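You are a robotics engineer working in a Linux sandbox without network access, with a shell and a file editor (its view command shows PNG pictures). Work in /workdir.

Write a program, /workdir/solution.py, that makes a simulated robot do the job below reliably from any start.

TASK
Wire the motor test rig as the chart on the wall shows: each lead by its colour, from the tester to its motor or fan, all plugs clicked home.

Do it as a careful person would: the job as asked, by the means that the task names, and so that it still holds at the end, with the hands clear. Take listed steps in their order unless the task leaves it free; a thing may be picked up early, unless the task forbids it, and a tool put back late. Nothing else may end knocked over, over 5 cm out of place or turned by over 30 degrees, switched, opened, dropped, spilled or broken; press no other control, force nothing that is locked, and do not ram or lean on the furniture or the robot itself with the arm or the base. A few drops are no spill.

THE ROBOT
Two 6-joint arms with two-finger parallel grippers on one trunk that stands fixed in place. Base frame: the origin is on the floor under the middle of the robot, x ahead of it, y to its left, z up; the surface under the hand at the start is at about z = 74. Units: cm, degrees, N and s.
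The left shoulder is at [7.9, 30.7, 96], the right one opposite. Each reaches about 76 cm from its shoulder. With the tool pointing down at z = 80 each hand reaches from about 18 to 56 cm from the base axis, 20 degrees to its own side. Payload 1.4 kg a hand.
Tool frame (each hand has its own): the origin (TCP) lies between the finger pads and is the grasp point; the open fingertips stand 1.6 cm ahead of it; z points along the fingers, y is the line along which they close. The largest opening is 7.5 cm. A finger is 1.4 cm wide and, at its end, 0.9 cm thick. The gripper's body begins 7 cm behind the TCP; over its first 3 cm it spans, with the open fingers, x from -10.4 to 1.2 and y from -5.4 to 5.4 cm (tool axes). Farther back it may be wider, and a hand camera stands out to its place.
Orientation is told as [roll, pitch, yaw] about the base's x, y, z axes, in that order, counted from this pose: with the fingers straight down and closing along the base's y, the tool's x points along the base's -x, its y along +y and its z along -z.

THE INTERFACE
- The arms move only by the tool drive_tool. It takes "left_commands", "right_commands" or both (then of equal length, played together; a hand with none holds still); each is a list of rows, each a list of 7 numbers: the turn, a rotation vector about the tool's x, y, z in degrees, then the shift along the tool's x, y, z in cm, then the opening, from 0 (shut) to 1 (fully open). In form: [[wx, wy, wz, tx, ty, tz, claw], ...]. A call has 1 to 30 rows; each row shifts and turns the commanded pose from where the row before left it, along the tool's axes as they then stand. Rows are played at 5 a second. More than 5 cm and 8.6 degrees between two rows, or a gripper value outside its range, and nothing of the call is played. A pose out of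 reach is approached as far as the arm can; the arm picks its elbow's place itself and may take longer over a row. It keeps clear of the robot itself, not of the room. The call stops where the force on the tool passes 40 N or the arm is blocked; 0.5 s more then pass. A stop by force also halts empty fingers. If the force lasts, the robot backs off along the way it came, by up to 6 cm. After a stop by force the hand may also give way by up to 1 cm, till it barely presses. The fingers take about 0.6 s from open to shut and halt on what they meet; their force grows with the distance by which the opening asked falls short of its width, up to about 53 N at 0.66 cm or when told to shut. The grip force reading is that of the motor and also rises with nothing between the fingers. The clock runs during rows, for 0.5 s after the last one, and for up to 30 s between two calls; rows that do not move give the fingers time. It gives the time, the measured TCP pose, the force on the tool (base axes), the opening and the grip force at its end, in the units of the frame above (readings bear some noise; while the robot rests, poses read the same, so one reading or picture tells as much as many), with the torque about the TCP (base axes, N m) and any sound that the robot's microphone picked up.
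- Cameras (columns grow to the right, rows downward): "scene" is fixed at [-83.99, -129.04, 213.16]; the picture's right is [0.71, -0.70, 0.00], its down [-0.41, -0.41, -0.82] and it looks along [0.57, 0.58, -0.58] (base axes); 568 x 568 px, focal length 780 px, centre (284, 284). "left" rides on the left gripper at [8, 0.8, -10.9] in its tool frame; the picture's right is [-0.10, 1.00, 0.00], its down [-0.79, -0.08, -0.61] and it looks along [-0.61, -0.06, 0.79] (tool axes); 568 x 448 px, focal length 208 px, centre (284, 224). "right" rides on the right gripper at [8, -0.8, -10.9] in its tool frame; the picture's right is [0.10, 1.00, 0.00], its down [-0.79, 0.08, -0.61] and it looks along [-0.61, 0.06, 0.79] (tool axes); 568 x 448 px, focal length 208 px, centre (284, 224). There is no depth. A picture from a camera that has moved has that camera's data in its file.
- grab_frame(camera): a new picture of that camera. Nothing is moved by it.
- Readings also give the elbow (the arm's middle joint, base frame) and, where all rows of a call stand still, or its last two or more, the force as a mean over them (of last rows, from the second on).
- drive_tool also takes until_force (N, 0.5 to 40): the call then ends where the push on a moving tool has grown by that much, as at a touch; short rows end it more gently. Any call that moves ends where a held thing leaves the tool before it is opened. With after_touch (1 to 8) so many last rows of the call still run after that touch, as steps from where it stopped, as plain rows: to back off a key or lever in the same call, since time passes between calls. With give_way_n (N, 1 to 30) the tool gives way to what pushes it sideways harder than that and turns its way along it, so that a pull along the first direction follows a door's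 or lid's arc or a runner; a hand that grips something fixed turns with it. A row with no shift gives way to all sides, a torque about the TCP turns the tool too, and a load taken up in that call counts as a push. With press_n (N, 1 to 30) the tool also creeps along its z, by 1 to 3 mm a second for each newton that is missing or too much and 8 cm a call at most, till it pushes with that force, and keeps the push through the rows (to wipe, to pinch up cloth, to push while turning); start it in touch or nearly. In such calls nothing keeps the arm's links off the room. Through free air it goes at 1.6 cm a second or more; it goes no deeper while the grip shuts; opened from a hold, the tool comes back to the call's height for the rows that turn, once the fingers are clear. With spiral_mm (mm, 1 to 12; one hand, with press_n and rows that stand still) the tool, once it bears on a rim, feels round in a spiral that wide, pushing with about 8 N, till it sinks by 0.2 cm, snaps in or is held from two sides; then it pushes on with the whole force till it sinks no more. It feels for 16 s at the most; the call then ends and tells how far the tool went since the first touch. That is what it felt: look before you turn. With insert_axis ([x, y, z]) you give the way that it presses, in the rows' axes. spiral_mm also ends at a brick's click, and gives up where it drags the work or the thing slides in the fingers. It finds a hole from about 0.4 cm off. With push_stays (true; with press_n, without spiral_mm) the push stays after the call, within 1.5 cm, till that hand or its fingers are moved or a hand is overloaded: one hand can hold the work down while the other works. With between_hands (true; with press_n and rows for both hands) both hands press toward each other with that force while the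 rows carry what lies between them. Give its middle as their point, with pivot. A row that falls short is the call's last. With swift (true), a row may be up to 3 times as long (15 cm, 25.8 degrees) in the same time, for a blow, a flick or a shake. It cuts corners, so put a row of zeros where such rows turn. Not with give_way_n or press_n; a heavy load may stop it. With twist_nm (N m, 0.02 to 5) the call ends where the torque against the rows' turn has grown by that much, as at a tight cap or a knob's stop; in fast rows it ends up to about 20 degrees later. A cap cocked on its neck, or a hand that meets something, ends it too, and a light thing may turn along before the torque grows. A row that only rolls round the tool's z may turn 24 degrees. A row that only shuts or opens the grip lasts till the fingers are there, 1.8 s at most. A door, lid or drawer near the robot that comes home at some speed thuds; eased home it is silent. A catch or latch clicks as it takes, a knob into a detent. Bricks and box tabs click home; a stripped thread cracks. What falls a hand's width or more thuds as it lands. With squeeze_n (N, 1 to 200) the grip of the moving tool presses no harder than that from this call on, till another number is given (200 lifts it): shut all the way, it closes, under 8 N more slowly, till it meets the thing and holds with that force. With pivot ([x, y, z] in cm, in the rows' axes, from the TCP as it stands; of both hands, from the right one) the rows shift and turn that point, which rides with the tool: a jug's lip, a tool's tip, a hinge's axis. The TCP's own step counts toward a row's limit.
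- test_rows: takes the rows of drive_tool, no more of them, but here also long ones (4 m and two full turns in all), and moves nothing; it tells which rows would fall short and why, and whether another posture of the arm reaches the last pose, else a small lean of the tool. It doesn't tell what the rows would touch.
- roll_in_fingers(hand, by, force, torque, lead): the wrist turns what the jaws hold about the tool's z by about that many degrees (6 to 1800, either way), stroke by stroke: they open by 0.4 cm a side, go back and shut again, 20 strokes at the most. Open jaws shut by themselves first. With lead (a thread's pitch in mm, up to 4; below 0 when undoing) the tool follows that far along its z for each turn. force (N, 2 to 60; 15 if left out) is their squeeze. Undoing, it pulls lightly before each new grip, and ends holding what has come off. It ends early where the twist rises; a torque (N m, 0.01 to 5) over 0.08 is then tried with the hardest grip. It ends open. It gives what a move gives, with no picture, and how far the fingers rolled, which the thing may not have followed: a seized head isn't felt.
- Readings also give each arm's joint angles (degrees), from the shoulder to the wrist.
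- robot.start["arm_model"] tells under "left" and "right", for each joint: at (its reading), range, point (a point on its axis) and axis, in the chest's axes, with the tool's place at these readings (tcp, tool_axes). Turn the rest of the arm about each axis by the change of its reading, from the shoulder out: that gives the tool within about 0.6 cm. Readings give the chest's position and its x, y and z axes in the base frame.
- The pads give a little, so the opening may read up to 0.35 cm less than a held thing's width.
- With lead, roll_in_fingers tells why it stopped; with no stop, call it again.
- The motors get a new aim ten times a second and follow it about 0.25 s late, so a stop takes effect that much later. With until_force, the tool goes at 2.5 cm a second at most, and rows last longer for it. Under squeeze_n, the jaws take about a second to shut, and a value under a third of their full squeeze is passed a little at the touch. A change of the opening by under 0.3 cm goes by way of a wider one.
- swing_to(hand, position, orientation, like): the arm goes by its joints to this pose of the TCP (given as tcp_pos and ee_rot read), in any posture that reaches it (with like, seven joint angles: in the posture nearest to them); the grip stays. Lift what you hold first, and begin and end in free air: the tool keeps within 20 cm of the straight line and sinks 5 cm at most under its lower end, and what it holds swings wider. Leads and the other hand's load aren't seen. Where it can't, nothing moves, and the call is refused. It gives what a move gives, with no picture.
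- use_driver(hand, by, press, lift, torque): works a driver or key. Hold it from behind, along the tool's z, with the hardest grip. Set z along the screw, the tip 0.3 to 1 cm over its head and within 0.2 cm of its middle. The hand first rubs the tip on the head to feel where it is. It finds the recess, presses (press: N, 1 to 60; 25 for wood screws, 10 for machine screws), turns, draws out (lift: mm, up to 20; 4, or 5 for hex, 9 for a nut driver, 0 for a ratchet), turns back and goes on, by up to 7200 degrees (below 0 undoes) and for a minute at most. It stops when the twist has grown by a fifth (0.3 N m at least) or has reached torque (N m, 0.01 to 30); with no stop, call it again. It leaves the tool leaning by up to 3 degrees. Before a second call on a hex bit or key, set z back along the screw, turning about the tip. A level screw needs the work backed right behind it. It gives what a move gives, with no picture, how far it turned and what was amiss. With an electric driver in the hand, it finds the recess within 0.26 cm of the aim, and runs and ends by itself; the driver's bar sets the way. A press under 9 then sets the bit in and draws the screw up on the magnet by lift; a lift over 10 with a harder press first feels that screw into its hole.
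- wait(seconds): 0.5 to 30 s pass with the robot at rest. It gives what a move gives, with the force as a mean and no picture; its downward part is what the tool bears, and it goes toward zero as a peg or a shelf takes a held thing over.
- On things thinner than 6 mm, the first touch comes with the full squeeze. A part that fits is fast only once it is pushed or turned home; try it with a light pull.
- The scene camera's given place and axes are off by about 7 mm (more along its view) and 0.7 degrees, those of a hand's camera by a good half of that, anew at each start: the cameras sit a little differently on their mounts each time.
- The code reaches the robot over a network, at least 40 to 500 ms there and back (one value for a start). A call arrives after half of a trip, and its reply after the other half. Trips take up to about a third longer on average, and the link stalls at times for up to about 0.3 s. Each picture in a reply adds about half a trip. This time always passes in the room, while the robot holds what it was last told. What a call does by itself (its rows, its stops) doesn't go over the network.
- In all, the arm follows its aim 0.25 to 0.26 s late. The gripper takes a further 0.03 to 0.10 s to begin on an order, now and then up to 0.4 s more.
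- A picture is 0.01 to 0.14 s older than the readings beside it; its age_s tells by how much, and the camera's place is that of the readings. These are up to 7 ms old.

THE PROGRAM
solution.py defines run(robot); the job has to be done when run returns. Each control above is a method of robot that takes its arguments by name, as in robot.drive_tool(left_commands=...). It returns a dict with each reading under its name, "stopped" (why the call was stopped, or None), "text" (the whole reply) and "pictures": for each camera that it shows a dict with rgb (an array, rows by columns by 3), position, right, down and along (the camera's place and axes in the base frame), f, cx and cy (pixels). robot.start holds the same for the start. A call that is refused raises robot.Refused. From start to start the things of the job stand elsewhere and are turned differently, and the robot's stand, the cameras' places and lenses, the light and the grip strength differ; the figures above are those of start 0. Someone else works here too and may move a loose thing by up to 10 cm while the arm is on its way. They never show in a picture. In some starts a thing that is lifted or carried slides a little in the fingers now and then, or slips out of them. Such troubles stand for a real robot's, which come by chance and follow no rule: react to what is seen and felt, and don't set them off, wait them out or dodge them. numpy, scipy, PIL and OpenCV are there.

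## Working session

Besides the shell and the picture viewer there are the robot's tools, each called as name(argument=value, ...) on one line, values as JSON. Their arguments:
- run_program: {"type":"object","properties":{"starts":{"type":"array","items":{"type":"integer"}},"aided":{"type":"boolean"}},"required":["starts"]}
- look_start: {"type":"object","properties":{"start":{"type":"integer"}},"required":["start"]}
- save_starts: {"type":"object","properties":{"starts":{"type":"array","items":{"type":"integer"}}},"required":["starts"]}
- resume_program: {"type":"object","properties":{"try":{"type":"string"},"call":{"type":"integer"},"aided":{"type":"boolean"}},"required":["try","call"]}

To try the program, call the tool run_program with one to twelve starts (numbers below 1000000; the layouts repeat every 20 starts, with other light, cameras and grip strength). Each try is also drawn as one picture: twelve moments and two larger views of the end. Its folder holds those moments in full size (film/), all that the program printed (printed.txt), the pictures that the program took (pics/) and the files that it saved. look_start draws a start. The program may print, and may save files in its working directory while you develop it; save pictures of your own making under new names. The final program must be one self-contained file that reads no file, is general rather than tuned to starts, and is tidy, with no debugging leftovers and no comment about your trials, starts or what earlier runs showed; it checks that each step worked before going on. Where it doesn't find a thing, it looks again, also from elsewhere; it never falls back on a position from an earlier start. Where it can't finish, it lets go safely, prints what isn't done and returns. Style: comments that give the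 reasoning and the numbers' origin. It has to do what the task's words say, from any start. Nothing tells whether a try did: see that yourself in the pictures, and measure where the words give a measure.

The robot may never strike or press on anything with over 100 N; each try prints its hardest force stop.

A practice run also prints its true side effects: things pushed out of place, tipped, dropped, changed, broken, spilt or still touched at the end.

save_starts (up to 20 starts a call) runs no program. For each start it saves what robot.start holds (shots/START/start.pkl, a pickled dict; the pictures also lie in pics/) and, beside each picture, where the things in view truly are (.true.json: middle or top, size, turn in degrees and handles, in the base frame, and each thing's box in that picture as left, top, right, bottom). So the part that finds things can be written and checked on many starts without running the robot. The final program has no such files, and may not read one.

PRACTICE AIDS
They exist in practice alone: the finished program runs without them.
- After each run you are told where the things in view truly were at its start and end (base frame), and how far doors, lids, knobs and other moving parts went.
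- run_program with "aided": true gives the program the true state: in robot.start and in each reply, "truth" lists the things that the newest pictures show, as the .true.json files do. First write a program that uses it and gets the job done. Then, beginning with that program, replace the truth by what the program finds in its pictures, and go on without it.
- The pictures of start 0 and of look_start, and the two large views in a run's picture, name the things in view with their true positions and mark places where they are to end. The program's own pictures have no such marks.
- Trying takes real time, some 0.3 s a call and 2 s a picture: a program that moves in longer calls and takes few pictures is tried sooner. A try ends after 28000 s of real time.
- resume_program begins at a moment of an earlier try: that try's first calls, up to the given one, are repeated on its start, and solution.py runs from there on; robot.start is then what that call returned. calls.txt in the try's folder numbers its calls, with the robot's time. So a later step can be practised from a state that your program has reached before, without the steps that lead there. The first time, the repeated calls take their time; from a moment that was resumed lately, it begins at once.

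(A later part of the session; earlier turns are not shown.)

```bash
cd /workdir && sed -n 1,140p src/a_vision.py
```

```text
"""Wires the motor test rig as the chart on the wall shows.

The arms' readings are off by degrees while a socket forgives 2 mm, so the hand cameras steer:

1. Each camera's mount is found from the outline of its own fingers, and its place from the
   labels and sockets on the rig. A filter turns every look into the rig's place and the
   joints' errors.
2. The chart on the wall gives each channel's colour.
3. The mat is looked over before every move. A search orders the leads so that no plugged lead
   comes to lie over a loose plug; a lead that is in the way is laid aside first.
4. A plug is taken at its rear, measured in the fingers, offered to its socket and pushed till
   its latch is heard. Whatever fails is laid down and tried again from a new look.
5. All sockets are looked at in the end, and whenever a latch is heard to open.

Sizes of the rig, the leads and the fingers are measured off close pictures of those parts;
the other figures about the robot come from its description. Where things are is always seen.
"""

import heapq
import itertools
from collections import Counter, namedtuple
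from functools import lru_cache

import cv2
import numpy as np
from scipy import ndimage
from scipy.spatial import ConvexHull
from scipy.spatial.transform import Rotation

# --------------------------------------------------------------------------
# Poses: 4 x 4 matrices, cm and degrees. "Rig frame": the origin is the middle
# of the tester's Z socket, x goes into the sockets, y to the left, z up.
# --------------------------------------------------------------------------


def pose(xyz=(0, 0, 0), roll=0.0, pitch=0.0, yaw=0.0):
    T = np.eye(4)
    T[:3, :3] = Rotation.from_euler("xyz", [roll, pitch, yaw], degrees=True).as_matrix()
    T[:3, 3] = xyz
    return T


def from_step(step):
    """The pose for a shift (cm) and a rotation vector (degrees)."""
    T = np.eye(4)
    T[:3, :3] = cv2.Rodrigues(np.radians(np.asarray(step[3:], float)))[0]
    T[:3, 3] = step[:3]
    return T


def to_step(T):
    return np.r_[T[:3, 3], Rotation.from_matrix(T[:3, :3]).as_rotvec(degrees=True)]


def inv(T):
    out = np.eye(4)
    out[:3, :3] = T[:3, :3].T
    out[:3, 3] = -T[:3, 3] @ T[:3, :3]
    return out


def apply(T, points):
    return np.asarray(points, float) @ T[:3, :3].T + T[:3, 3]


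def shifted(T, xyz):
    return pose(xyz) @ T


def heading(T):
    return np.degrees(np.arctan2(T[1, 0], T[0, 0]))


def level(T):
    return pose(T[:3, 3], yaw=heading(T))


def dip(T):
    """By how many degrees the x axis points down."""
    return -np.degrees(np.arcsin(np.clip(T[2, 0], -1, 1)))


def wrap(degrees):
    return (degrees + 180) % 360 - 180


def jacobian(function, x, h=1e-3):
    at = function(x)
    return at, np.array([(function(x + d) - at) / h for d in np.eye(len(x)) * h]).T


def ramp(value, zero, one):
    return np.clip((value - zero) / (one - zero), 0, 1)


DOWN = pose(pitch=180)  # the tool's axes at ee_rot = [0, 0, 0]

# --------------------------------------------------------------------------
# The things of the job
# --------------------------------------------------------------------------

CHANNELS = ("X", "Y", "Z", "E", "FAN")  # the chart's rows, from the top
COLOURS = ("red", "green", "blue", "yellow", "white")

# The rig is one rigid unit. All ten sockets lie in its front plane (x = 0) at
# one height; these are their y, and the cap height of the label over each.
SOCKETS = {
    ("tester", "X"): (7.41, 1.60), ("tester", "Y"): (3.70, 1.60), ("tester", "Z"): (0.0, 1.60),
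    ("tester", "E"): (-3.70, 1.60), ("tester", "FAN"): (-7.41, 1.06),
    ("load", "X"): (22.24, 1.79), ("load", "Y"): (14.78, 1.79), ("load", "Z"): (-14.76, 1.86),
    ("load", "E"): (-21.31, 1.86), ("load", "FAN"): (-27.87, 1.41),
}
LABEL_Z = 2.26  # the labels' middle over the sockets' middle
MAT_Z = -4.05   # the mat that the leads lie on
RIG_TOP = 3.7   # the top of the tester and of the motors' plates
WALL_X = 18.0   # the wall with the chart; only the scale of the chart's picture depends on it

# A plug, in its own frame (x toward the nose, origin in the body's middle).
BODY = (2.2, 1.6, 1.2)
NOSE = (0.8, 1.1, 0.6)
BOOT = 0.9      # the black cone behind the body
CABLE = 0.4     # thickness

# The labels' bold sans letters as outlines, in hundredths of their height.
GLYPHS = {
    "X": [[(74, 0), (49, 40), (23, 0), (1, 0), (36, 53), (4, 100), (26, 100), (49, 65), (71, 100),
           (93, 100), (62, 53), (96, 0)]],
    "Y": [[(59, 41), (59, 0), (38, 0), (38, 41), (2, 100), (24, 100), (48, 58), (73, 100), (95, 100)]],
    "Z": [[(85, 0), (4, 0), (4, 15), (58, 84), (10, 84), (10, 100), (82, 100), (82, 85), (28, 16), (85, 16)]],
    "E": [[(10, 0), (10, 100), (88, 100), (88, 84), (31, 84), (31, 59), (84, 59), (84, 43), (31, 43),
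           (31, 16), (91, 16), (91, 0)]],
    "FAN": [[(31, 84), (31, 53), (82, 53), (82, 37), (31, 37), (31, 0), (10, 0), (10, 100), (83, 100), (83, 84)],
            [(161, 0), (152, 26), (114, 26), (105, 0), (84, 0), (121, 100), (146, 100), (182, 0)],
            [(133, 85), (119, 41), (148, 41)],
            [(256, 0), (214, 75), (214, 0), (195, 0), (195, 100), (219, 100), (262, 25), (262, 100),
             (281, 100), (281, 0)]],
}

# The right hand's open fingers, traced along the outline that its camera sees (tool frame);
# the left hand is its mirror image.
```

```bash
cd /workdir && sed -n 470,809p src/a_vision.py
```

```text
        def misses(step):
            off = view.on_plane(uv, 0, 0.0, expected @ from_step(step)) - places
            return np.einsum("nij,nj->ni", weights, off[:, 1:]).ravel()

        x, left, trust = robust_fit(misses, x, spread, np.ones(2 * len(marks)), 2.5, group=2)
    # Three marks fix a camera's pose; with many against them, they are more likely chance.
    agreeing = int((trust > 0.4).sum()) if len(marks) >= 2 else 0
    view.located = agreeing >= 3 and agreeing >= 0.6 * len(marks)
    view.cam = expected @ from_step(x) if view.located else expected
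    return (x, left, agreeing) if view.located else None


# --------------------------------------------------------------------------
# Plugs
# --------------------------------------------------------------------------


def plug_edges(view, T):
    """The pieces of a plug's edges that show from this camera, in the plug's frame."""
    eye, seen = apply(inv(T), view.eye), []
    for part in PLUG_PARTS:
        facing = part.faces[:, :3] @ eye + part.faces[:, 3] > 0
        pieces = [np.zeros((0, 2, 3))]
        for a, b, i, j in part.edges:
            if facing[i] != facing[j] or (facing[i] and part.creased):
                length = np.linalg.norm(np.diff(view.pixels(apply(T, part.corners[[a, b]])), axis=0))
                # A crease shows at the middle of the rounding, inside the sharp corner.
                inward = 0.025 * (part.faces[i, :3] + part.faces[j, :3]) * (facing[i] == facing[j])
                if length > 1.5:
                    pieces.append(split(*(part.corners[[a, b]] - inward), int(np.clip(round(length / 4), 1, 12))))
        pieces = np.vstack(pieces)
        for other in PLUG_PARTS + (CABLE_START,):
            if other is not part:
                pieces = pieces[~(other.hides(pieces[:, 0], eye) | other.hides(pieces[:, 1], eye))]
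        seen.append(pieces)
    return np.vstack(seen)


def fit_plug(view, T, spread, start=(0,) * 6):
    """Moves a plug's pose till its edges lie on the picture's. `spread` tells how far it
    may go (cm and degrees, own axes). Gives the pose and the share of edges that fit."""
    x = np.array(start, float)
    for reach in (2.5, 2, 1.5):
        now = T @ from_step(x)
        pieces = plug_edges(view, now)
        if len(pieces) < 6:
            return T, 0.0
        uv, normal, clear = find_edges(view, view.pixels(apply(now, pieces)), reach)
        middles = pieces.mean(1)
        x, _, trust = robust_fit(lambda s: ((view.pixels(apply(T @ from_step(s), middles)) - uv) * normal).sum(1),
                                 x, np.diag(np.square(spread)), clear / 0.4 ** 2, 0.35 * reach)
    return T @ from_step(x), float((clear * trust).mean())


def colour_match(view, colour, poses, slack=0.0):
    """Which of these poses, all at one place, best shows as a body of this colour with a white
    nose and a black boot, shifted by up to `slack` cm: its misfit (0: perfect, 1: nothing
    there), the pixel that its middle then has, and the pose."""
    middle, per_cm = view.pixels(poses[0][:3, 3]), view.f / max(view.depth(poses[0][:3, 3]), 3)
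    zoom = min(1, 7 / per_cm)   # 7 pixels a centimetre are enough
    ring = 0.3 * per_cm * zoom  # a rim round the plug must be free of it
    corners = (view.pixels(np.array([apply(T, PLUG_CORNERS) for T in poses])) - middle) * zoom
    half = int(min(np.abs(corners).max() + ring, 30)) + 2
    size, white, slack = 2 * half + 1, 255 * (colour == "white"), int(np.ceil(slack * per_cm * zoom))
    drawings = []
    for T, points in zip(poses, np.round((((corners + half + 0.5) * 3 - 0.5) * 4).clip(-8000, 8000)).astype(np.int32)):
        body, nose, boot = map(cv2.convexHull, np.split(points, (8, 16)))
        parts = [(nose, (white, 255, 0, 255)), (body, (255, white, 0, 255)), (boot, (0, 0, 255, 255))]
        fine = np.zeros((3 * size, 3 * size, 4), np.uint8)  # the three colours, and what counts
        cv2.polylines(fine, [body, nose, boot], True, (0, 0, 0, 255), max(1, int(6 * ring)), shift=2)
        for hull, paint in parts[::-1 if apply(inv(T), view.eye)[0] > 0 else 1]:
            cv2.fillConvexPoly(fine, hull, paint, shift=2)
        drawings.append(cv2.resize(fine, (size, size), interpolation=cv2.INTER_AREA))
    drawings = np.float32(drawings).transpose(0, 3, 1, 2) / 255
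    model = drawings[:, :3].reshape(len(poses), -1)
    weight = (drawings[:, 3:] * np.float32([1, 0.6, 0.6])[:, None, None]).reshape(len(poses), -1)
    uv = middle + (np.dstack(np.indices((size + 2 * slack,) * 2)[::-1]) - half - slack) / zoom
    patch = np.dstack([view.sample(view.likeness[name], uv, cv2.INTER_LINEAR) for name in (colour, "white", "dark")])
    shown = np.lib.stride_tricks.sliding_window_view(patch, (size, size), (0, 1)).reshape(-1, model.shape[1])
    misfit = 1 + (shown ** 2 @ weight.T - 2 * (shown @ (weight * model).T)) / (weight * model ** 2).sum(1)
    row, column, best = np.unravel_index(misfit.argmin(), (2 * slack + 1, 2 * slack + 1, len(poses)))
    return float(misfit.min()), middle + (np.array([column, row]) - slack) / zoom, poses[best]


class Plug:
    """A plug as seen: its colour, pose and how well it matched (good from about 0.2 up)."""

    def __init__(self, colour, T, score):
        self.colour, self.T, self.score = colour, T, score

    @property
    def place(self):
        return self.T[:3, 3]

    @property
    def on_side(self):
        return abs(self.T[2, 1]) > abs(self.T[2, 2])


# Roll and pitch in which a plug is looked for: flat or on its side, else propped up by a cable.
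LYING = ((0, 0), (90, 0))
PROPPED = ((0, 20), (90, 20), (0, -15), (45, 20), (-45, 20), (0, 45), (90, 45))
CLEAR_DIP = 6.0  # a picture tells a plug's dip to some 3 degrees; twice that is surely there


def match_plug(view, colour, uv, roll, pitch):
    """The plug that best fits the picture near this pixel, resting on the mat in about this attitude."""
    height = MAT_Z - apply(pose(roll=roll, pitch=pitch), PLUG_CORNERS)[:, 2].min()
    place = view.on_plane(uv, 2, height)
    misfit, uv, T = colour_match(view, colour, [pose(place, roll, pitch, yaw) for yaw in range(0, 360, 15)], 0.8)
    T = shifted(T, view.on_plane(uv, 2, height) - place)
    if misfit > 0.7:  # too poor to be worth fitting its edges
        return Plug(colour, T, -misfit)
    turns = (12, 12, 12) if (roll, pitch) in PROPPED else (3, 12, 3) if roll else (3, 3, 12)
    T, fit = fit_plug(view, T, (0.6, 0.6, 0.6, *turns))
    return Plug(colour, T, fit - colour_match(view, colour, [T])[0])


def find_plugs(view, colour, count=2, near=None, besides=None):
    """The plugs of this colour that lie on the bench, the clearest first. `count` are expected;
    with `near`, within 2.5 cm of that place; with `besides`, others than that plug."""
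    ground = view.on_plane(np.dstack(np.indices(view.grey.shape)[::-1]), 2, LYING_Z)
    depth = view.depth(ground)
    bench = (depth > 3) & (depth < 55) & (ground[..., 0] < 0.5) & (ground[..., 0] > -45) & (view.free > 0)
    # Plugs are where the colour is thicker than a cable (radius 0.2) can be.
    blob = ((view.likeness[colour] > 0.5) & bench).astype(np.uint8)
    if besides:
        cv2.fillConvexPoly(blob, cv2.convexHull(np.int32(view.pixels(apply(besides.T, PLUG_ROOM.corners)))), 0)
    radius = cv2.distanceTransform(blob, cv2.DIST_L2, 5) * depth / view.f
    cores, number = ndimage.label(radius > 0.42)
    found = []
    for core in (cores == k for k in range(1, number + 1)):
        place = np.average(ground[core], 0, radius[core] ** 4)
        if radius[core].max() < 1.8 and (near is None or np.linalg.norm((place - near)[:2]) < 2.5):
            uv = view.pixels(place)
            found.append((max((match_plug(view, colour, uv, *attitude) for attitude in LYING), key=score), uv))
    plugs = []
    for rank, (plug, uv) in enumerate(sorted(found, key=lambda pair: -pair[0].score)):
        # A near plug that matches only so-so may be propped up; that has to fit clearly better.
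        if rank < count and -0.8 < plug.score < 0.35 and np.linalg.norm(plug.place - view.eye) < 28:
            propped = max((match_plug(view, colour, uv, *attitude) for attitude in PROPPED), key=score)
            plug = propped if propped.score > plug.score + 0.06 else plug
        if plug.score > 0 and view.inside(view.pixels(plug.place), 6):
            plugs.append(plug)
    if len(plugs) == 1 < count:  # two plugs that touch make one blob
        plugs += find_plugs(view, colour, 1, plugs[0].place, plugs[0])
    return distinct(plugs, 1.4)


def score(plug):
    return plug.score


def distinct(plugs, apart):
    """The plugs by falling score, without those that repeat a better one."""
    plugs = sorted(plugs, key=score, reverse=True)
    return [plug for k, plug in enumerate(plugs)
            if all(np.linalg.norm(plug.place - better.place) > apart for better in plugs[:k])]


def follow_plug(view, plug, spread):
    """A plug that was seen a moment ago, in a new view; None if it is gone. In the hand's
    shadow white looks like any grey, so that plug is known by its edges alone."""
    _, uv, _ = colour_match(view, plug.colour, [plug.T], 0.6)
    ray = np.r_[(uv - view.centre) / view.f, 1]
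    centred = shifted(plug.T, apply(view.cam, ray * view.depth(plug.place)) - plug.place)
    T, fit = max((fit_plug(view, plug.T, spread, to_step(inv(plug.T) @ start)) for start in (plug.T, centred)),
                 key=lambda result: result[1])
    coloured = plug.colour == "white" or colour_share(view, plug.colour, T) > 0.25
    return Plug(plug.colour, T, fit) if fit > 0.3 and coloured else None


def triangulate(plug, sightings):
    """The plug, moved to where the lines of sight (eye, place) meet. One picture tells the line
    to 0.8 mm, but the distance only to 4 mm, as bright plugs look larger and dark ones smaller.
    That the plug rests on the mat, or a little over it, settles what the lines leave open."""
    resting = MAT_Z + (-(PLUG_CORNERS @ plug.T[2, :3]).min() if abs(dip(plug.T)) > CLEAR_DIP
                       else BODY[2 - plug.on_side] / 2)
    weights, places = [np.diag([0, 0, 1 / 0.2 ** 2])], [(0, 0, resting)]
    for eye, place in sightings:
        along = (place - eye) / np.linalg.norm(place - eye)
        weights.append((np.eye(3) - np.outer(along, along)) / 0.08 ** 2)
        places.append(place)
    place = np.linalg.solve(sum(weights), np.einsum("nij,nj->i", weights, places))
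    return Plug(plug.colour, shifted(plug.T, place - plug.place), plug.score)


def rear_offset(view, home):
    """How the rear of a plug in its socket is off the pose `home`, across the line of sight. The
    socket leaves it 3 mm outward and some 8 degrees, so the fit starts from each of those."""
    starts = ((0, 0, 0, 0, 0, 0), (-0.3, 0, 0, 0, 0, 0), (-0.1, -0.2, 0, 0, 0, 8), (-0.1, 0.2, 0, 0, 0, -8),
              (-0.1, 0, -0.2, 0, -8, 0))
    T, _ = max((fit_plug(view, home, (0.3, 0.2, 0.15, 2, 5, 6), start) for start in starts),
               key=lambda result: result[1])
    rear, wanted = apply(T, (-HALF, 0, 0)), apply(home, (-HALF, 0, 0))
    along = (wanted - view.eye) / np.linalg.norm(wanted - view.eye)
    return (rear - wanted) - along * ((rear - wanted) @ along)


def colour_share(view, colour, T):
    """How much of the body's outline at pose T is filled with this colour."""
    inner = np.array(list(itertools.product(np.linspace(-0.42, 0.42, 5), repeat=3))) * BODY
    return view.sample(view.likeness[colour], view.pixels(apply(T, inner))[None], cv2.INTER_LINEAR).mean()


# --------------------------------------------------------------------------
# Cables
# --------------------------------------------------------------------------


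class Bench:
    """The bench from above, each place from the nearest view: where each lead's cable shows."""

    PITCH = 0.1
    PLACES = np.stack(np.meshgrid(np.arange(-30, -0.5, PITCH), np.arange(-46, 48, PITCH), MAT_Z + CABLE / 2,
                                  indexing="ij"), -1)[:, :, 0]
    # A thin cable blurs with the mat, but the way in which it shifts the mat's colour stays.
    # These are its angles in the plane of (red - green, yellow - blue).
    HUES = {"red": (-20, 45), "yellow": (50, 105), "green": (120, 190), "blue": (210, 285)}

    def __init__(self, views, plugs, older=None):
        """What these views don't show is kept from the `older` map."""
        self.views, self.plugs = views, plugs
        self.masks = {colour: older.masks[colour].copy() if older else np.zeros(self.PLACES.shape[:2], np.uint8)
                      for colour in COLOURS}
        nearest = np.full(self.PLACES.shape[:2], 45.0)  # farther off, a cable is under two pixels wide
        for view in views:
            uv, distance = view.pixels(self.PLACES), np.linalg.norm(self.PLACES - view.eye, axis=2)
            better = (distance < nearest) & view.inside(uv) & (view.sample(view.free, uv, cv2.INTER_NEAREST) > 0)
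            nearest[better] = distance[better]
            rgb = view.sample(view.rgb, uv, cv2.INTER_LINEAR)
            r, g, b = cv2.split(np.log((rgb + 8.0) / (cv2.medianBlur(rgb, 39) + 8.0)))  # 39: over twice a plug
            shift = r - g + 1j * ((r + g) / 2 - b)
            strength = {colour: abs(shift) * ((np.angle(shift, deg=True) - low) % 360 < high - low)
                        for colour, (low, high) in self.HUES.items()}
            strength["white"] = 1.7 * np.min([r, g, b], 0)
            for plug in plugs:
                for colour, part in ((plug.colour, PLUG_ROOM), ("white", PLUG_PARTS[1])):
                    outline = view.on_plane(view.pixels(apply(plug.T, part.corners)), 2, MAT_Z + CABLE / 2)
                    hull = cv2.convexHull(np.array(self.cells(outline)[::-1], np.int32).T.copy())
                    cv2.fillConvexPoly(strength[colour], hull, 0)
                    cv2.polylines(strength[colour], [hull], True, 0, 4)
            for colour, s in strength.items():  # half the peak is where a blurred line truly ends
                self.masks[colour][better] = ((s > 0.22) & (s > 0.45 * cv2.dilate(s, np.ones((7, 7)))))[better]
        self.fresh = nearest < 45
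        self.seen = self.fresh | (older.seen if older else False)

    def cells(self, points):
        cells = np.round((points - self.PLACES[0, 0])[:, :2] / self.PITCH).astype(int)
        return tuple(cells.clip(0, np.subtract(self.PLACES.shape[:2], 1)).T)

    def taken(self, points, colours=COLOURS):
        """The share of these places on the bench that leads of these colours take up."""
        return np.max([self.masks[colour][self.cells(points)] for colour in colours], 0).mean()

    def hanging(self, points, colours):
        """The same for places in the air, by the nearest view that shows most of them.
        The white noses of the plugs that lie there don't count."""
        for view in sorted(self.views, key=lambda view: np.linalg.norm(view.eye - points.mean(0))):
            uv = view.pixels(points)[None]
            seen = view.inside(uv) & (view.sample(view.free, uv, cv2.INTER_NEAREST) > 0)
            if colours and seen.mean() > 0.7:
                shown = {colour: view.sample(view.likeness[colour], uv, cv2.INTER_LINEAR) > 0.3 for colour in COLOURS}
                for plug in self.plugs:
                    nose = apply(plug.T, (HALF + NOSE[0] / 2, 0, 0))
                    shown["white"] &= np.linalg.norm(view.on_plane(uv, 2, nose[2]) - nose, axis=2) > 1.5
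                return np.max([shown[colour] for colour in colours], 0)[seen].mean()
        return 0.0

    def pieces(self, colour):
        """The parts of a lead's cable that were just seen, without specks."""
        labels, count = ndimage.label(self.masks[colour] & self.fresh, np.ones((3, 3)))
        sizes = np.bincount(labels.ravel()) * self.PITCH ** 2
        return [(labels == k).astype(np.uint8) for k in range(1, count + 1) if sizes[k] > 0.6]

    def stacked(self):
        """(upper, lower) for leads that cross: the upper one shows in a break of the lower."""
        disc = cv2.getStructuringElement(cv2.MORPH_ELLIPSE, (2 * round(1.1 / self.PITCH) + 1,) * 2)
        pieces, shown = {colour: self.pieces(colour) for colour in COLOURS}, Counter()
        for lower in COLOURS:
            breaks = sum(cv2.dilate(piece, disc) for piece in pieces[lower]) > 1
            for upper in set(COLOURS) - {lower}:
                shown[upper, lower] = np.sum(breaks * sum(pieces[upper])) * self.PITCH ** 2
        return {pair for pair, size in shown.items() if size > 0.15 + shown[pair[::-1]]}

    def cable(self, colour):
        """Poses along a lead's cable, a centimetre apart, with x along it and toward the rig."""
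        points = self.PLACES[sum(self.pieces(colour), 0 * self.masks[colour]) > 0]
        found = []
        for point in points[::7]:
            near = points[np.linalg.norm(points - point, axis=1) < 1.3]
            (across, along), axes = np.linalg.eigh(np.cov(near[:, :2].T) if len(near) > 5 else np.eye(2))
            middle = near.mean(0)
            if across < 0.05 and along > 0.4 and all(np.linalg.norm(middle - T[:3, 3]) > 1 for T in found):
                found.append(pose(middle, yaw=np.degrees(np.arctan(axes[1, 1] / (axes[0, 1] or 1e-9)))))
        return found


# --------------------------------------------------------------------------
# The chart
# --------------------------------------------------------------------------


def read_chart(view):
    """The lead colour of each of the chart's rows, or None.

    Each row has a level bar in its lead's colour, with a caption over it, from the tester's
    socket to the load of the same name. The four dyed bars are found by colour. The white one
    fills the gap that they leave in the even spacing; with no gap it is the last if a caption
    stands under the lowest dyed bar, else the first."""
    step = 0.15
    y, z = np.meshgrid(np.arange(40, -40, -step), np.arange(42, -8, -step))
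    uv = view.pixels(np.stack([0 * y + WALL_X, y, z], -1))
    seen = view.inside(uv) & (view.on_plane(uv, 0, 0.0)[..., 2] > RIG_TOP)  # lower rays show the rig
    dyed = [colour for colour in COLOURS if colour != "white"]
    bars = np.array([cv2.blur(view.sample(view.likeness[colour], uv, cv2.INTER_LINEAR) * seen, (7, 3))
                     for colour in dyed])
    columns = np.flatnonzero((bars.max(1) > 0.25).all(0))
    if len(columns) * step < 8:  # less might miss the captions
        return None
    rows = bars.argmax(1)[:, columns]
    middle = np.median(rows, 1)
    gaps = np.diff(np.sort(middle))
    spacing = np.median(gaps)
    # The rows of a chart that is read from the bench stand a few centimetres apart, and evenly.
    if not 2 < spacing * step < 7 or abs(gaps / spacing - np.round(gaps / spacing)).max() > 0.25:
        return None
    slots = np.round((middle - middle.min()) / spacing).astype(int)
    if slots.max() == 3:
        strokes = cv2.blur(abs(cv2.Sobel(view.sample(view.grey, uv), -1, 1, 0)), (1, 5))
        lettering = strokes[(rows + round(0.55 * spacing)).clip(0, len(z) - 1), columns].mean(1)
        share = lettering[slots == 3][0] / np.median(lettering[slots < 3])
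        if 0.35 < share < 0.55:  # neither bare paper nor a caption like the others
            return None
        slots += share < 0.5
    if slots.max() > 4 or len(set(slots)) < 4:
        return None
    named = dict(zip(slots, dyed))
    return {channel: named.get(slot, "white") for slot, channel in enumerate(CHANNELS)}
```

```bash
cd /workdir && cat st.py st2.py f.sh mp.py lf.sh; ls; ls runs 2>/dev/null | tail -5
```

```text
import re,glob,os,sys
runs=sorted(glob.glob('runs/02[12457]_start*')) if len(sys.argv)<2 else sorted(glob.glob(f'runs/{sys.argv[1]}_start*'))
for d in runs:
    L=open(d+'/dev.txt').read().split('\n')
    acts=[]; filled={}
    for l in L:
        m=re.match(r'#(\d+) t\d+ (hoist|shift|tug|plug_in) <(\w+) (\w+) \[(.*?)\] \[(.*?)\]',l)
        if m:
            p=list(map(float,m[5].split())); r=list(map(float,m[6].split()))
            acts.append(dict(n=int(m[1]),k=m[2],c=m[4],p=p,r=r,inn=filled.get(m[4],0),ok=None))
        if 'press -> True' in l and acts and acts[-1]['k']=='plug_in': filled[acts[-1]['c']]=filled.get(acts[-1]['c'],0)+1; acts[-1]['ok']=1
    out=[]
    for c in ('red','green','blue','yellow','white'):
        A=[a for a in acts if a['c']==c]
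        s=''.join(('P' if a['ok'] else 'p' if a['k']=='plug_in' else a['k'][0])+('*' if 45<abs(a['r'][0])<135 else '') for a in A)
        if '*' in s or len(s)>6: out.append(c[0]+':'+s[:40])
    print(d[5:].replace('_start',' '),len(acts),' '.join(out))
import re,glob,os,sys
import numpy as np
def parse(d):
    L=open(d+'/dev.txt').read().split('\n'); ev=[]; loose={}; filled={}; caught=''
    for l in L:
        m=re.search(r'#(\d+) survey -> (\d+) views (.*)',l)
        if m and int(m[2]):
            cur={}
            for c,x,y,h,side,s in re.findall(r'(\w)\((-?\d+),(-?\d+),(-?\d+)( SIDE)? s([\d.]+)\)',m[3]): cur.setdefault(c,[]).append((int(x),int(y),int(h),bool(side)))
            loose=cur; ev.append(dict(k='survey',n=int(m[1]),loose=cur))
        m=re.search(r'plan -> .* caught (.*) awkward',l)
        if m: caught=m[1]
        m=re.match(r'#(\d+) t\d+ (hoist|shift|tug|plug_in) <(\w+) (\w+) \[(.*?)\] \[(.*?)\].*?lean (\S+) .*> (.*)',l)
        if m: ev.append(dict(n=int(m[1]),k=m[2],arm=m[3][0],c=m[4][0],p=list(map(float,m[5].split())),r=list(map(float,m[6].split())),lean=m[7],goal=m[8],inn=filled.get(m[4][0],0),ok=None,loose=loose,caught=caught,err=''))
        A=[e for e in ev if e['k']!='survey']
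        if 'press -> True' in l and A and A[-1]['k']=='plug_in': filled[A[-1]['c']]=filled.get(A[-1]['c'],0)+1; A[-1]['ok']=1
        if 'lead:' in l and A: A[-1]['err']=l.split('lead:')[1]
    return ev
def code(a): return ('P' if a['ok'] else 'p' if a['k']=='plug_in' else a['k'][0])+('*' if 45<abs(a['r'][0])<135 else '')
if __name__=='__main__':
    runs=sorted(glob.glob('runs/02[12457]_start*')); H=[]; B=[]
    for d in runs:
        ev=parse(d); name=d[6:].replace('_start',' ')
        for i,e in enumerate(ev):
            if e['k']=='hoist':
                nxt=next((s for s in ev[i+1:] if s['k']=='survey'),None)
                H.append((name,e,nxt['loose'].get(e['c'],[]) if nxt else []))
            if e['k']=='plug_in' and e['ok'] and e['inn']==0:
                rest=''.join(code(a) for a in ev[i+1:] if a['k']!='survey' and a['c']==e['c'])
                B.append((name,e,rest))
    bad=[h for h in H if len(h[2])<2 or max(abs(p[2]) for p in h[2])>60 or any(p[3] for p in h[2])]
    print('hoists',len(H),'bad',len(bad))
    for n,e,res in bad: print(' ',n,e['n'],e['arm'],e['c'],code(e),np.round(e['p'][:2]).astype(int),int(e['r'][2]),'l'+e['lean'],'->',e['goal'],[p[:3]+(('S',) if p[3] else ()) for p in res],'under' if re.search(e['c']+r'\w_',e['caught']) else '',e['err'][:22])
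    print('begun',len(B))
    for lo,hi in ((0,30),(30,45),(45,60),(60,80),(80,181)):
        S=[b for b in B if len(b[1]['loose'].get(b[1]['c'],[]))==2 and lo<=max(abs(p[2]) for p in b[1]['loose'][b[1]['c']])<hi]
        print(lo,hi,len(S),[b[2][:12] for b in S if b[2] not in('P','pP')])
    print('single',[(b[0],b[2][:12]) for b in B if len(b[1]['loose'].get(b[1]['c'],[]))<2])
f () 
{ 
    awk -v a=$2 -v b=$3 '{ if (match($0,/#[0-9]+/)) n=substr($0,RSTART+1,RLENGTH-1)+0; if (n>=a && n<=b) print }' $(ls runs/$1/dev.txt runs/$1/printed.txt 2>/dev/null | head -1) | sed -E 's/ +/ /g; s/\[ /[/g; s/ \]/]/g; s/share [0-9.]+ //' | cut -c1-190
}
import glob,sys
from PIL import Image,ImageDraw
run=sys.argv[1]; lo,hi=int(sys.argv[2]),int(sys.argv[3])
fs=sorted((int(f.split('_')[-1][:-4]),f) for f in glob.glob(f'runs/{run}/map_*.png')); fs=[(n,f) for n,f in fs if lo<=n<=hi][:21]
w,h=600,214
im=Image.new('RGB',(w*3,h*((len(fs)+2)//3)))
for k,(n,f) in enumerate(fs):
    a=Image.open(f).resize((w,h),Image.LANCZOS); d=ImageDraw.Draw(a); d.text((4,4),str(n),fill=(255,255,0))
    for y in (22.2,14.8,7.4,3.7,0,-3.7,-7.4,-14.8,-21.3,-27.9): d.line([((48-y)/94*w,0),((48-y)/94*w,6)],fill=(255,0,255),width=3)
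    im.paste(a,((k%3)*w,(k//3)*h))
im.save('view/a.png')
#!/bin/bash
grep -E "^#|lead:|plan|press ->|heard: (pop|thud)|blocked|force on|hardest" $(ls runs/$1/dev.txt runs/$1/printed.txt 2>/dev/null | head -1) | sed -E 's/, \{.*//; s/, set\(\)//; s/ +/ /g; s/\[ /[/g; s/ lean/ l/; s/ back [-0-9.]+//; s/ turn 0//; s/([0-9])\.[0-9]*/\1/g; s/survey -> //; s/ s0//; s/ t[0-9]+ / /; s/ tip.*//; s/ \(the readings.*//' | cut -c1-${2:-110} | awk '{ if ($0 ~ /press -> True/) {printf " OK"} else if ($0 ~ /press -> False/) {printf " no"} else if ($0 ~ /plan ->/) {sub(/.*plan -> /,""); printf "\nPLAN %s", $0} else if ($0 ~ /lead:/) {sub(/.*lead:/,""); printf " !!%s", $0} else if ($0 ~ /^ #/) {printf " {%s}", $0} else {printf "\n  %s", $0} }'; echo
ba0.py
ba1.py
ba2.py
ba3.py
c1.py
c10.py
c11.py
c12.py
c2.py
c3.py
c4.py
c4b.py
c5.py
c6.py
c7.py
c8.py
c9.py
cal1.pkl
cases.pkl
cx.py
det.py
ds.py
dv.py
e1.py
e2.py
e3.py
e4.py
ed1.py
ed2.py
ed3.py
ed4.py
ed5.py
ed6.py
edg.py
eq.py
exp1.py
exp2.py
exp3.py
exp4.py
exp5.py
exp6.py
exp7.py
f.sh
final_v1.py
force.py
fp.py
h1.py
hl.pkl
hl.py
hs.py
ih.py
inhand.pkl
ins.py
k1.py
k2.py
k3.py
ld.py
lf.sh
lib0.py
m1.py
m2.py
m3.py
mk.sh
mo.py
mont.py
montage.py
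mp.py
oc.py
p1.py
p2.py
picks.pkl
pics
pk.py
pk2.py
pl.py
pl2.py
plugs4.pkl
pr.py
pr2.py
prof.out
prof.py
ps.py
px.py
r1.py
reg4.pkl
rigm.py
rp.py
runs
shots
si.py
so.pkl
so.py
so2.py
solution.py
src
src_v1
src_v2
src_v3
src_v4
src_v5
src_v6
src_v7
src_v8
st.py
st2.py
start0
sub.py
sv.py
t1.py
t2.py
t3.py
t4.py
top.py
top2.py
true4.pkl
tw.py
tw1.txt
tw2.txt
view
w1.py
z1.py
027_start413
027_start414
027_start415
027_start419
027_start426
```

```bash
cd /workdir && ./lf.sh 027_start403 100 | head -70; python3 mp.py 027_start403 0 900
```

```text
PLAN ('red', -9) caught gy yg awkward 0s
  #13 hoist <right red [-13 -7 -3] [-1 -0 31] l 40> -9
PLAN ('blue', -36) caught gy_ yg awkward 0s
  #41 hoist <right blue [-12 -23 -3] [-0 -0 0] l 20> -36
PLAN ('red', 31) caught gy_ yg awkward 0s
  #75 hoist <left red [-7 -9 -3] [0 -0 -12] l 40> 31
PLAN ('white', None) caught gy yg awkward 0s
  #105 shift <right white [-11 -1 -3] [-1 -1 -4] l 20> -7
PLAN ('white', None) caught gy yg awkward 0s
  #130 plug_in <right white [-10 3 -3] [-1 -1 32] l 50> ('tester', 'FAN') OK
PLAN ('white', None) caught gy yg awkward 0s
  #162 tug <right white [-8 -10 -3] [0 0 4] l 10> [-6 -0 -0 ]
PLAN ('white', None) caught gy_ yg awkward 0s
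  #181 plug_in <right white [-6 -15 -3] [-0 -0 -38] l 50> ('load', 'FAN') OK
PLAN ('blue', None) caught gy_ yg awkward 0s
  #215 plug_in <right blue [-8 -32 -3] [-0 -0 -13] l 50> ('load', 'Z') OK
PLAN ('blue', None) caught gy_ yg awkward 0s
  #245 plug_in <right blue [-10 -37 -3] [0 -0 -63] l 50> ('tester', 'Z') OK
PLAN ('yellow', 8) caught gy_ yg awkward 0s
  #275 hoist <left yellow [-6 5 -3] [2 -1 -15] l 40> 8 { #284 heard: thud | stopped in row 7 (left hand): the held thing left the tool; the commanded pose i} !! the plug slipped out
PLAN ('yellow', None) caught gy_ awkward 0s
  #292 plug_in <right yellow [-6 3 -3] [-1 -0 -24] l 50> ('tester', 'E') OK
PLAN ('yellow', None) caught awkward 0s
  #322 plug_in <right yellow [-1 11 -3] [-1 -0 12] l 50> ('load', 'E') OK
PLAN ('green', None) caught awkward 0s
  #349 plug_in <right green [-6 11 -3] [-3 4 92 ] l 50> ('tester', 'Y') OK
PLAN ('green', None) caught awkward g 0s
  #375 shift <right green [-12 12 -3] [87 1 92] l 20> 14
PLAN ('green', None) caught awkward g 0s
  #395 shift <right green [-7 14 -3] [87 2 78] l 20> 14
PLAN ('green', None) caught awkward g 0s
  #413 shift <left green [-9 15 -2] [97 -0 38 ] l 20> 14
PLAN ('green', None) caught awkward g 0s
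  #430 shift <left green [-6 13 -3] [88 3 36] l 20> 14
PLAN ('green', None) caught awkward g 0s
  #447 shift <left green [-10 16 -3] [87 1 37] l 20> 14
PLAN ('green', None) caught awkward g 0s
  #464 shift <left green [-8 13 -3] [87 6 26] l 20> 14
PLAN ('green', None) caught awkward g 0s
  #481 tug <left green [-10 9 -3] [0 0 -85] l 30> [0 -6 -0 ]
PLAN ('green', None) caught awkward g 0s
  #494 shift <left green [-7 8 -3] [88 3 10] l 20> 14
PLAN ('green', None) caught awkward g 0s
  #511 tug <left green [-10 7 -3] [0 0 -80] l 30> [1 -6 -0 ] !! the fingers didn't close on the cable alone
PLAN ('green', None) caught awkward g 0s
  #522 tug <right green [-12 6 -3] [0 0 78] l 30> [-1 -6 -0 ]
PLAN ('green', None) caught awkward g 0s
  #536 shift <left green [-11 7 -3] [89 6 27] l 40> 14
PLAN ('green', None) caught awkward g 0s
  #556 tug <right green [-12 4 -3] [0 0 72] l 30> [-2 -6 -0 ]
PLAN ('green', None) caught awkward g 0s
  #570 shift <left green [-10 8 -3] [89 3 22] l 20> 14
PLAN ('green', None) caught awkward g 0s
  #587 shift <left green [-7 13 -3] [86 3 23] l 20> 14
PLAN ('green', None) caught awkward g 0s
  #605 tug <right green [-12 2 -3] [0 0 79] l 30> [-1 -6 -0 ]
PLAN ('green', None) caught awkward g 0s
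  #619 shift <left green [-9 8 -3 ] [88 0 16] l 0> 14
PLAN ('green', None) caught awkward g 0s
  #638 tug <left green [-11 7 -3] [0 0 -88] l 10> [0 -7 -0 ]
PLAN ('green', None) caught awkward g 0s
  #652 tug <right green [-14 2 -3] [0 0 80] l 30> [-1 -6 -0 ]
PLAN ('green', None) caught awkward g 0s
  #666 shift <left green [-14 5 -2 ] [89 5 37 ] l 20> 13
PLAN ('green', None) caught awkward g 0s
  #685 tug <left green [-12 9 -3] [0 0 -83] l 10> [0 -6 -0 ]
PLAN ('green', None) caught awkward g 0s
  #699 tug <right green [-14 -0 -3] [0 0 63] l 30> [-3 -6 -0 ]
PLAN ('green', None) caught awkward g 0s
```

View /workdir/view/a.png

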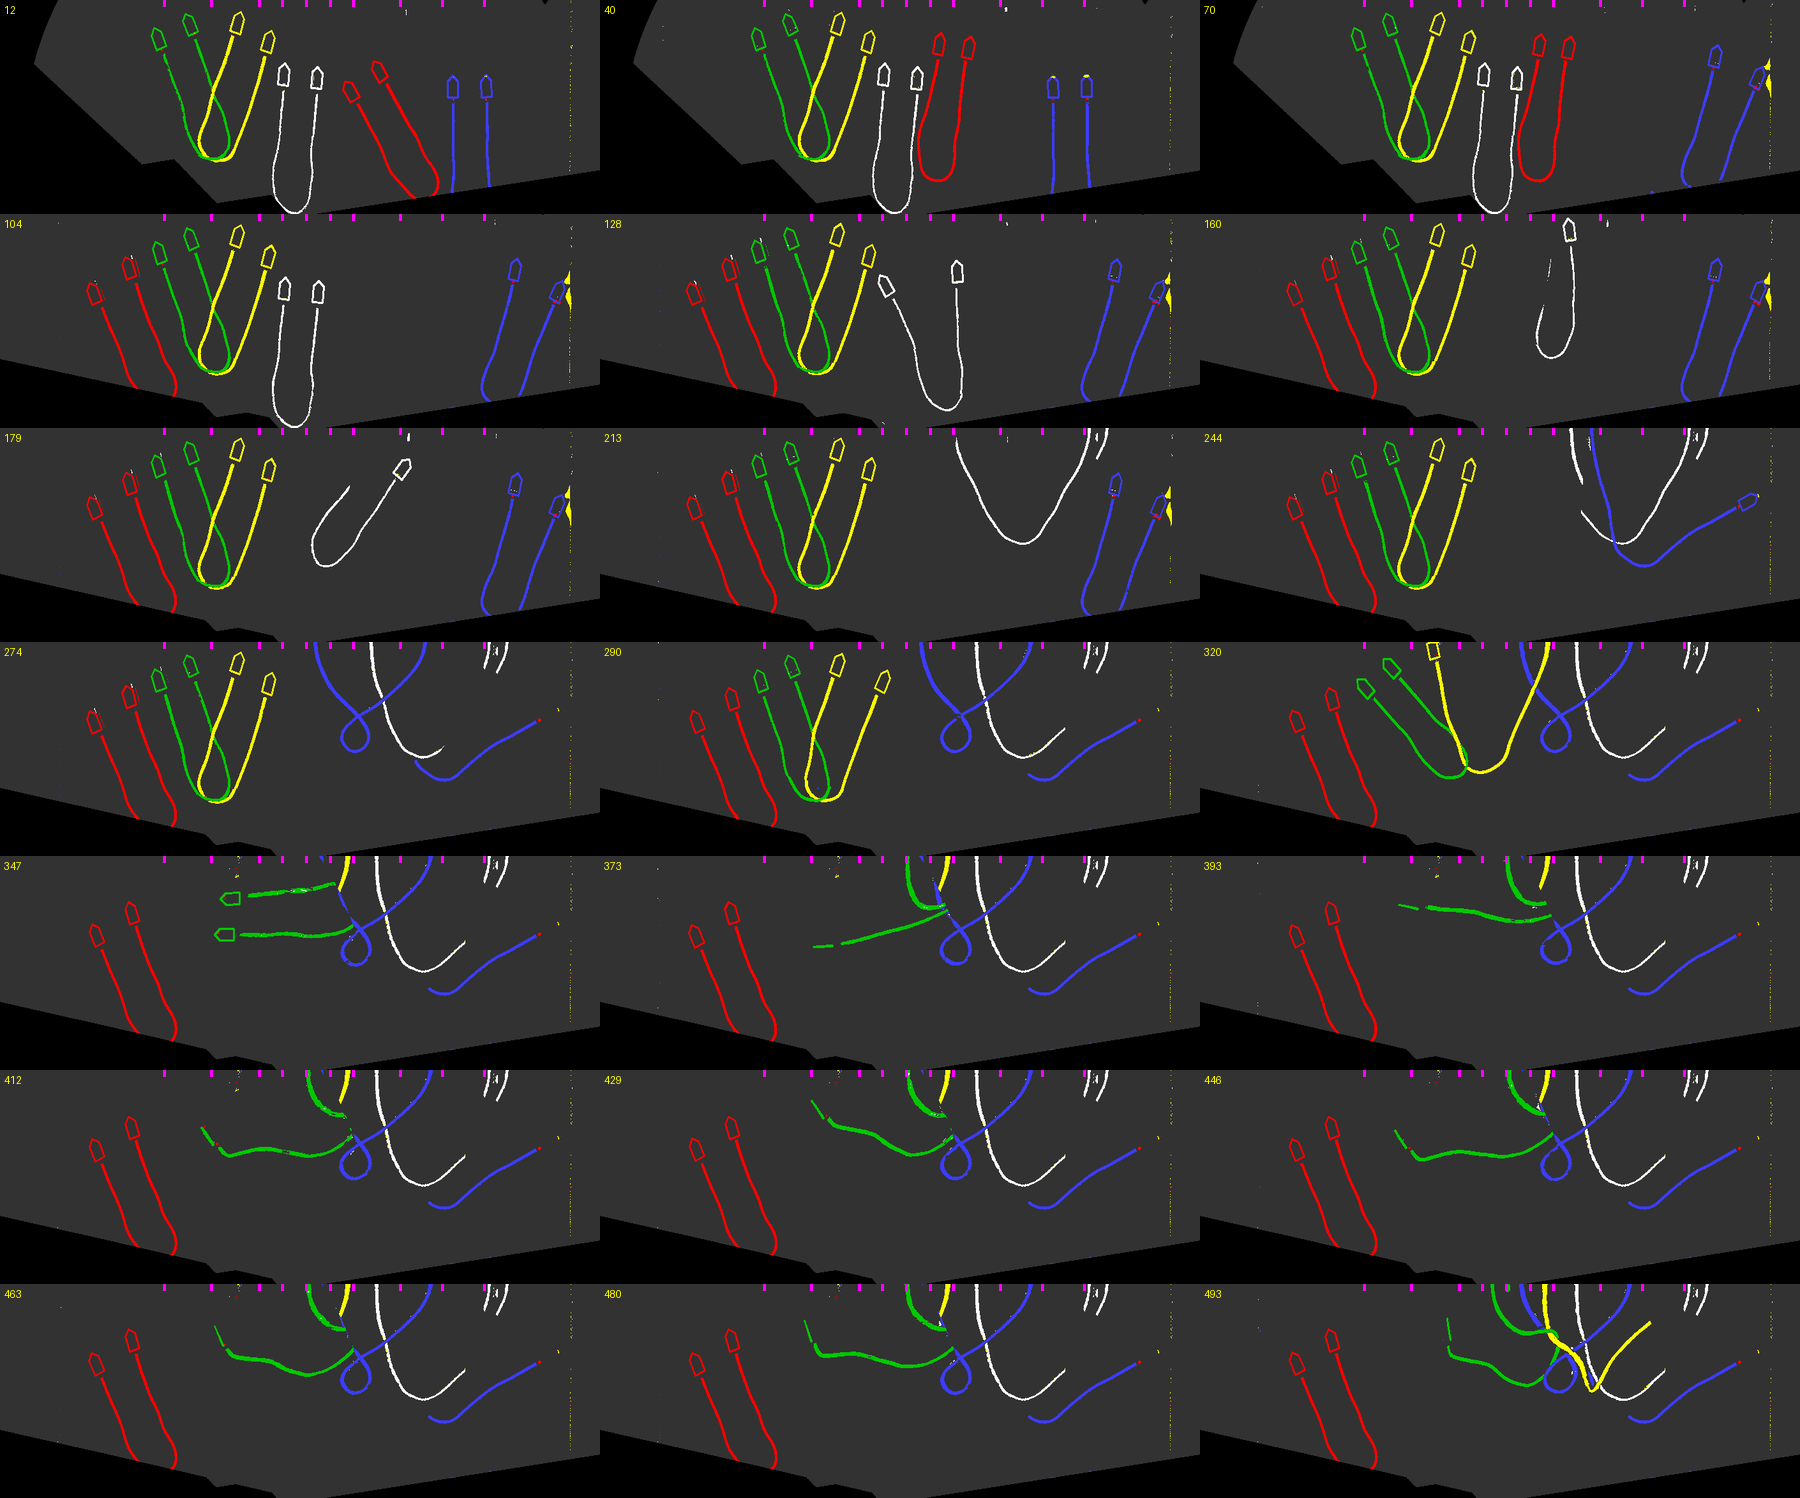

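```bash
cd /workdir && ./lf.sh 027_start419 100 | head -44; python3 mp.py 027_start419 0 900
```

```text
PLAN ('red', 31) caught br rb awkward 0s
  #17 hoist <left red [-8 -7 -3] [1 -2 6] l 40> 31
PLAN ('white', -30) caught gy yg awkward 0s
  #49 hoist <right white [-3 6 -3] [3 -2 6] l 40> -30
PLAN ('white', -30) caught bw_ awkward 0s
  #84 hoist <right white [-9 -19 -2] [1 0 -4] l 40> -30
PLAN ('blue', None) caught awkward 0s
  #116 shift <right blue [-19 -18 -3 ] [0 -3 -9] l -10> -18
PLAN ('blue', None) caught awkward 0s
  #142 plug_in <left blue [-9 -6 -3] [-3 -2 -3] l 50> ('tester', 'Z') OK
PLAN ('blue', None) caught gy yg awkward 0s
  #176 plug_in <right blue [-11 -17 -3] [0 -0 -58] l 50> ('load', 'Z') OK
PLAN ('white', None) caught gy yg awkward 0s
  #208 plug_in <right white [-9 -24 -3] [-1 -0 -13] l 50> ('tester', 'FAN') no no no no !! the plug didn't click home
PLAN ('white', None) caught gy yg awkward 0s
  #287 plug_in <right white [-9 -8 -3] [-1 3 4] l 50> ('tester', 'FAN') OK
PLAN ('white', None) caught awkward 0s
  #319 plug_in <right white [-9 -27 -2] [4 -3 -53] l 50> ('load', 'FAN') OK
PLAN ('yellow', None) caught awkward 0s
  #346 shift <left yellow [-12 6 -3] [-3 -1 -30] l 20> -1
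PLAN ('yellow', None) caught awkward 0s
  #365 shift <left yellow [-9 9 -3] [-1 -2 21] l 20> 9
PLAN ('yellow', None) caught awkward 0s
  #384 plug_in <left yellow [-8 -0 -3] [-2 -2 -16] l 50> ('tester', 'E') OK
PLAN ('yellow', None) caught awkward 0s
  #416 plug_in <right yellow [-6 9 -3] [-1 -1 32] l 50> ('load', 'E') OK
PLAN ('green', None) caught awkward 0s
  #442 shift <left green [-13 23 -3] [0 -0 -8] l 20> 23
PLAN ('red', 31) caught gr_ awkward 0s
  #459 hoist <left red [-7 27 -3] [0 -0 -15] l 40> 31
PLAN ('green', 21) caught gr_ awkward 0s
  #483 hoist <left green [-14 17 -3] [-2 -0 -27] l 20> 21
PLAN ('green', None) caught rg_ awkward r 0s
  #509 plug_in <left green [-8 17 -3] [-2 -2 23] l 50> ('tester', 'Y') OK
PLAN ('green', None) caught awkward r 0s
  #538 plug_in <left green [-9 20 -3] [-9 -2 50] l 50> ('load', 'Y') OK
PLAN ('red', None) caught awkward r 0s
  #568 plug_in <left red [-7 28 -3] [-2 0 81 ] l 50> ('load', 'X') OK
PLAN ('red', None) caught awkward r 0s
  #594 tug <left red [-21 17 -3] [0 0 -50] l -10> [4 -5 -0 ]
PLAN ('red', None) caught awkward r 0s
  #606 shift <right red [-20 16 -3] [-0 1 134] l 40> 8
PLAN ('red', None) caught awkward 0s
```

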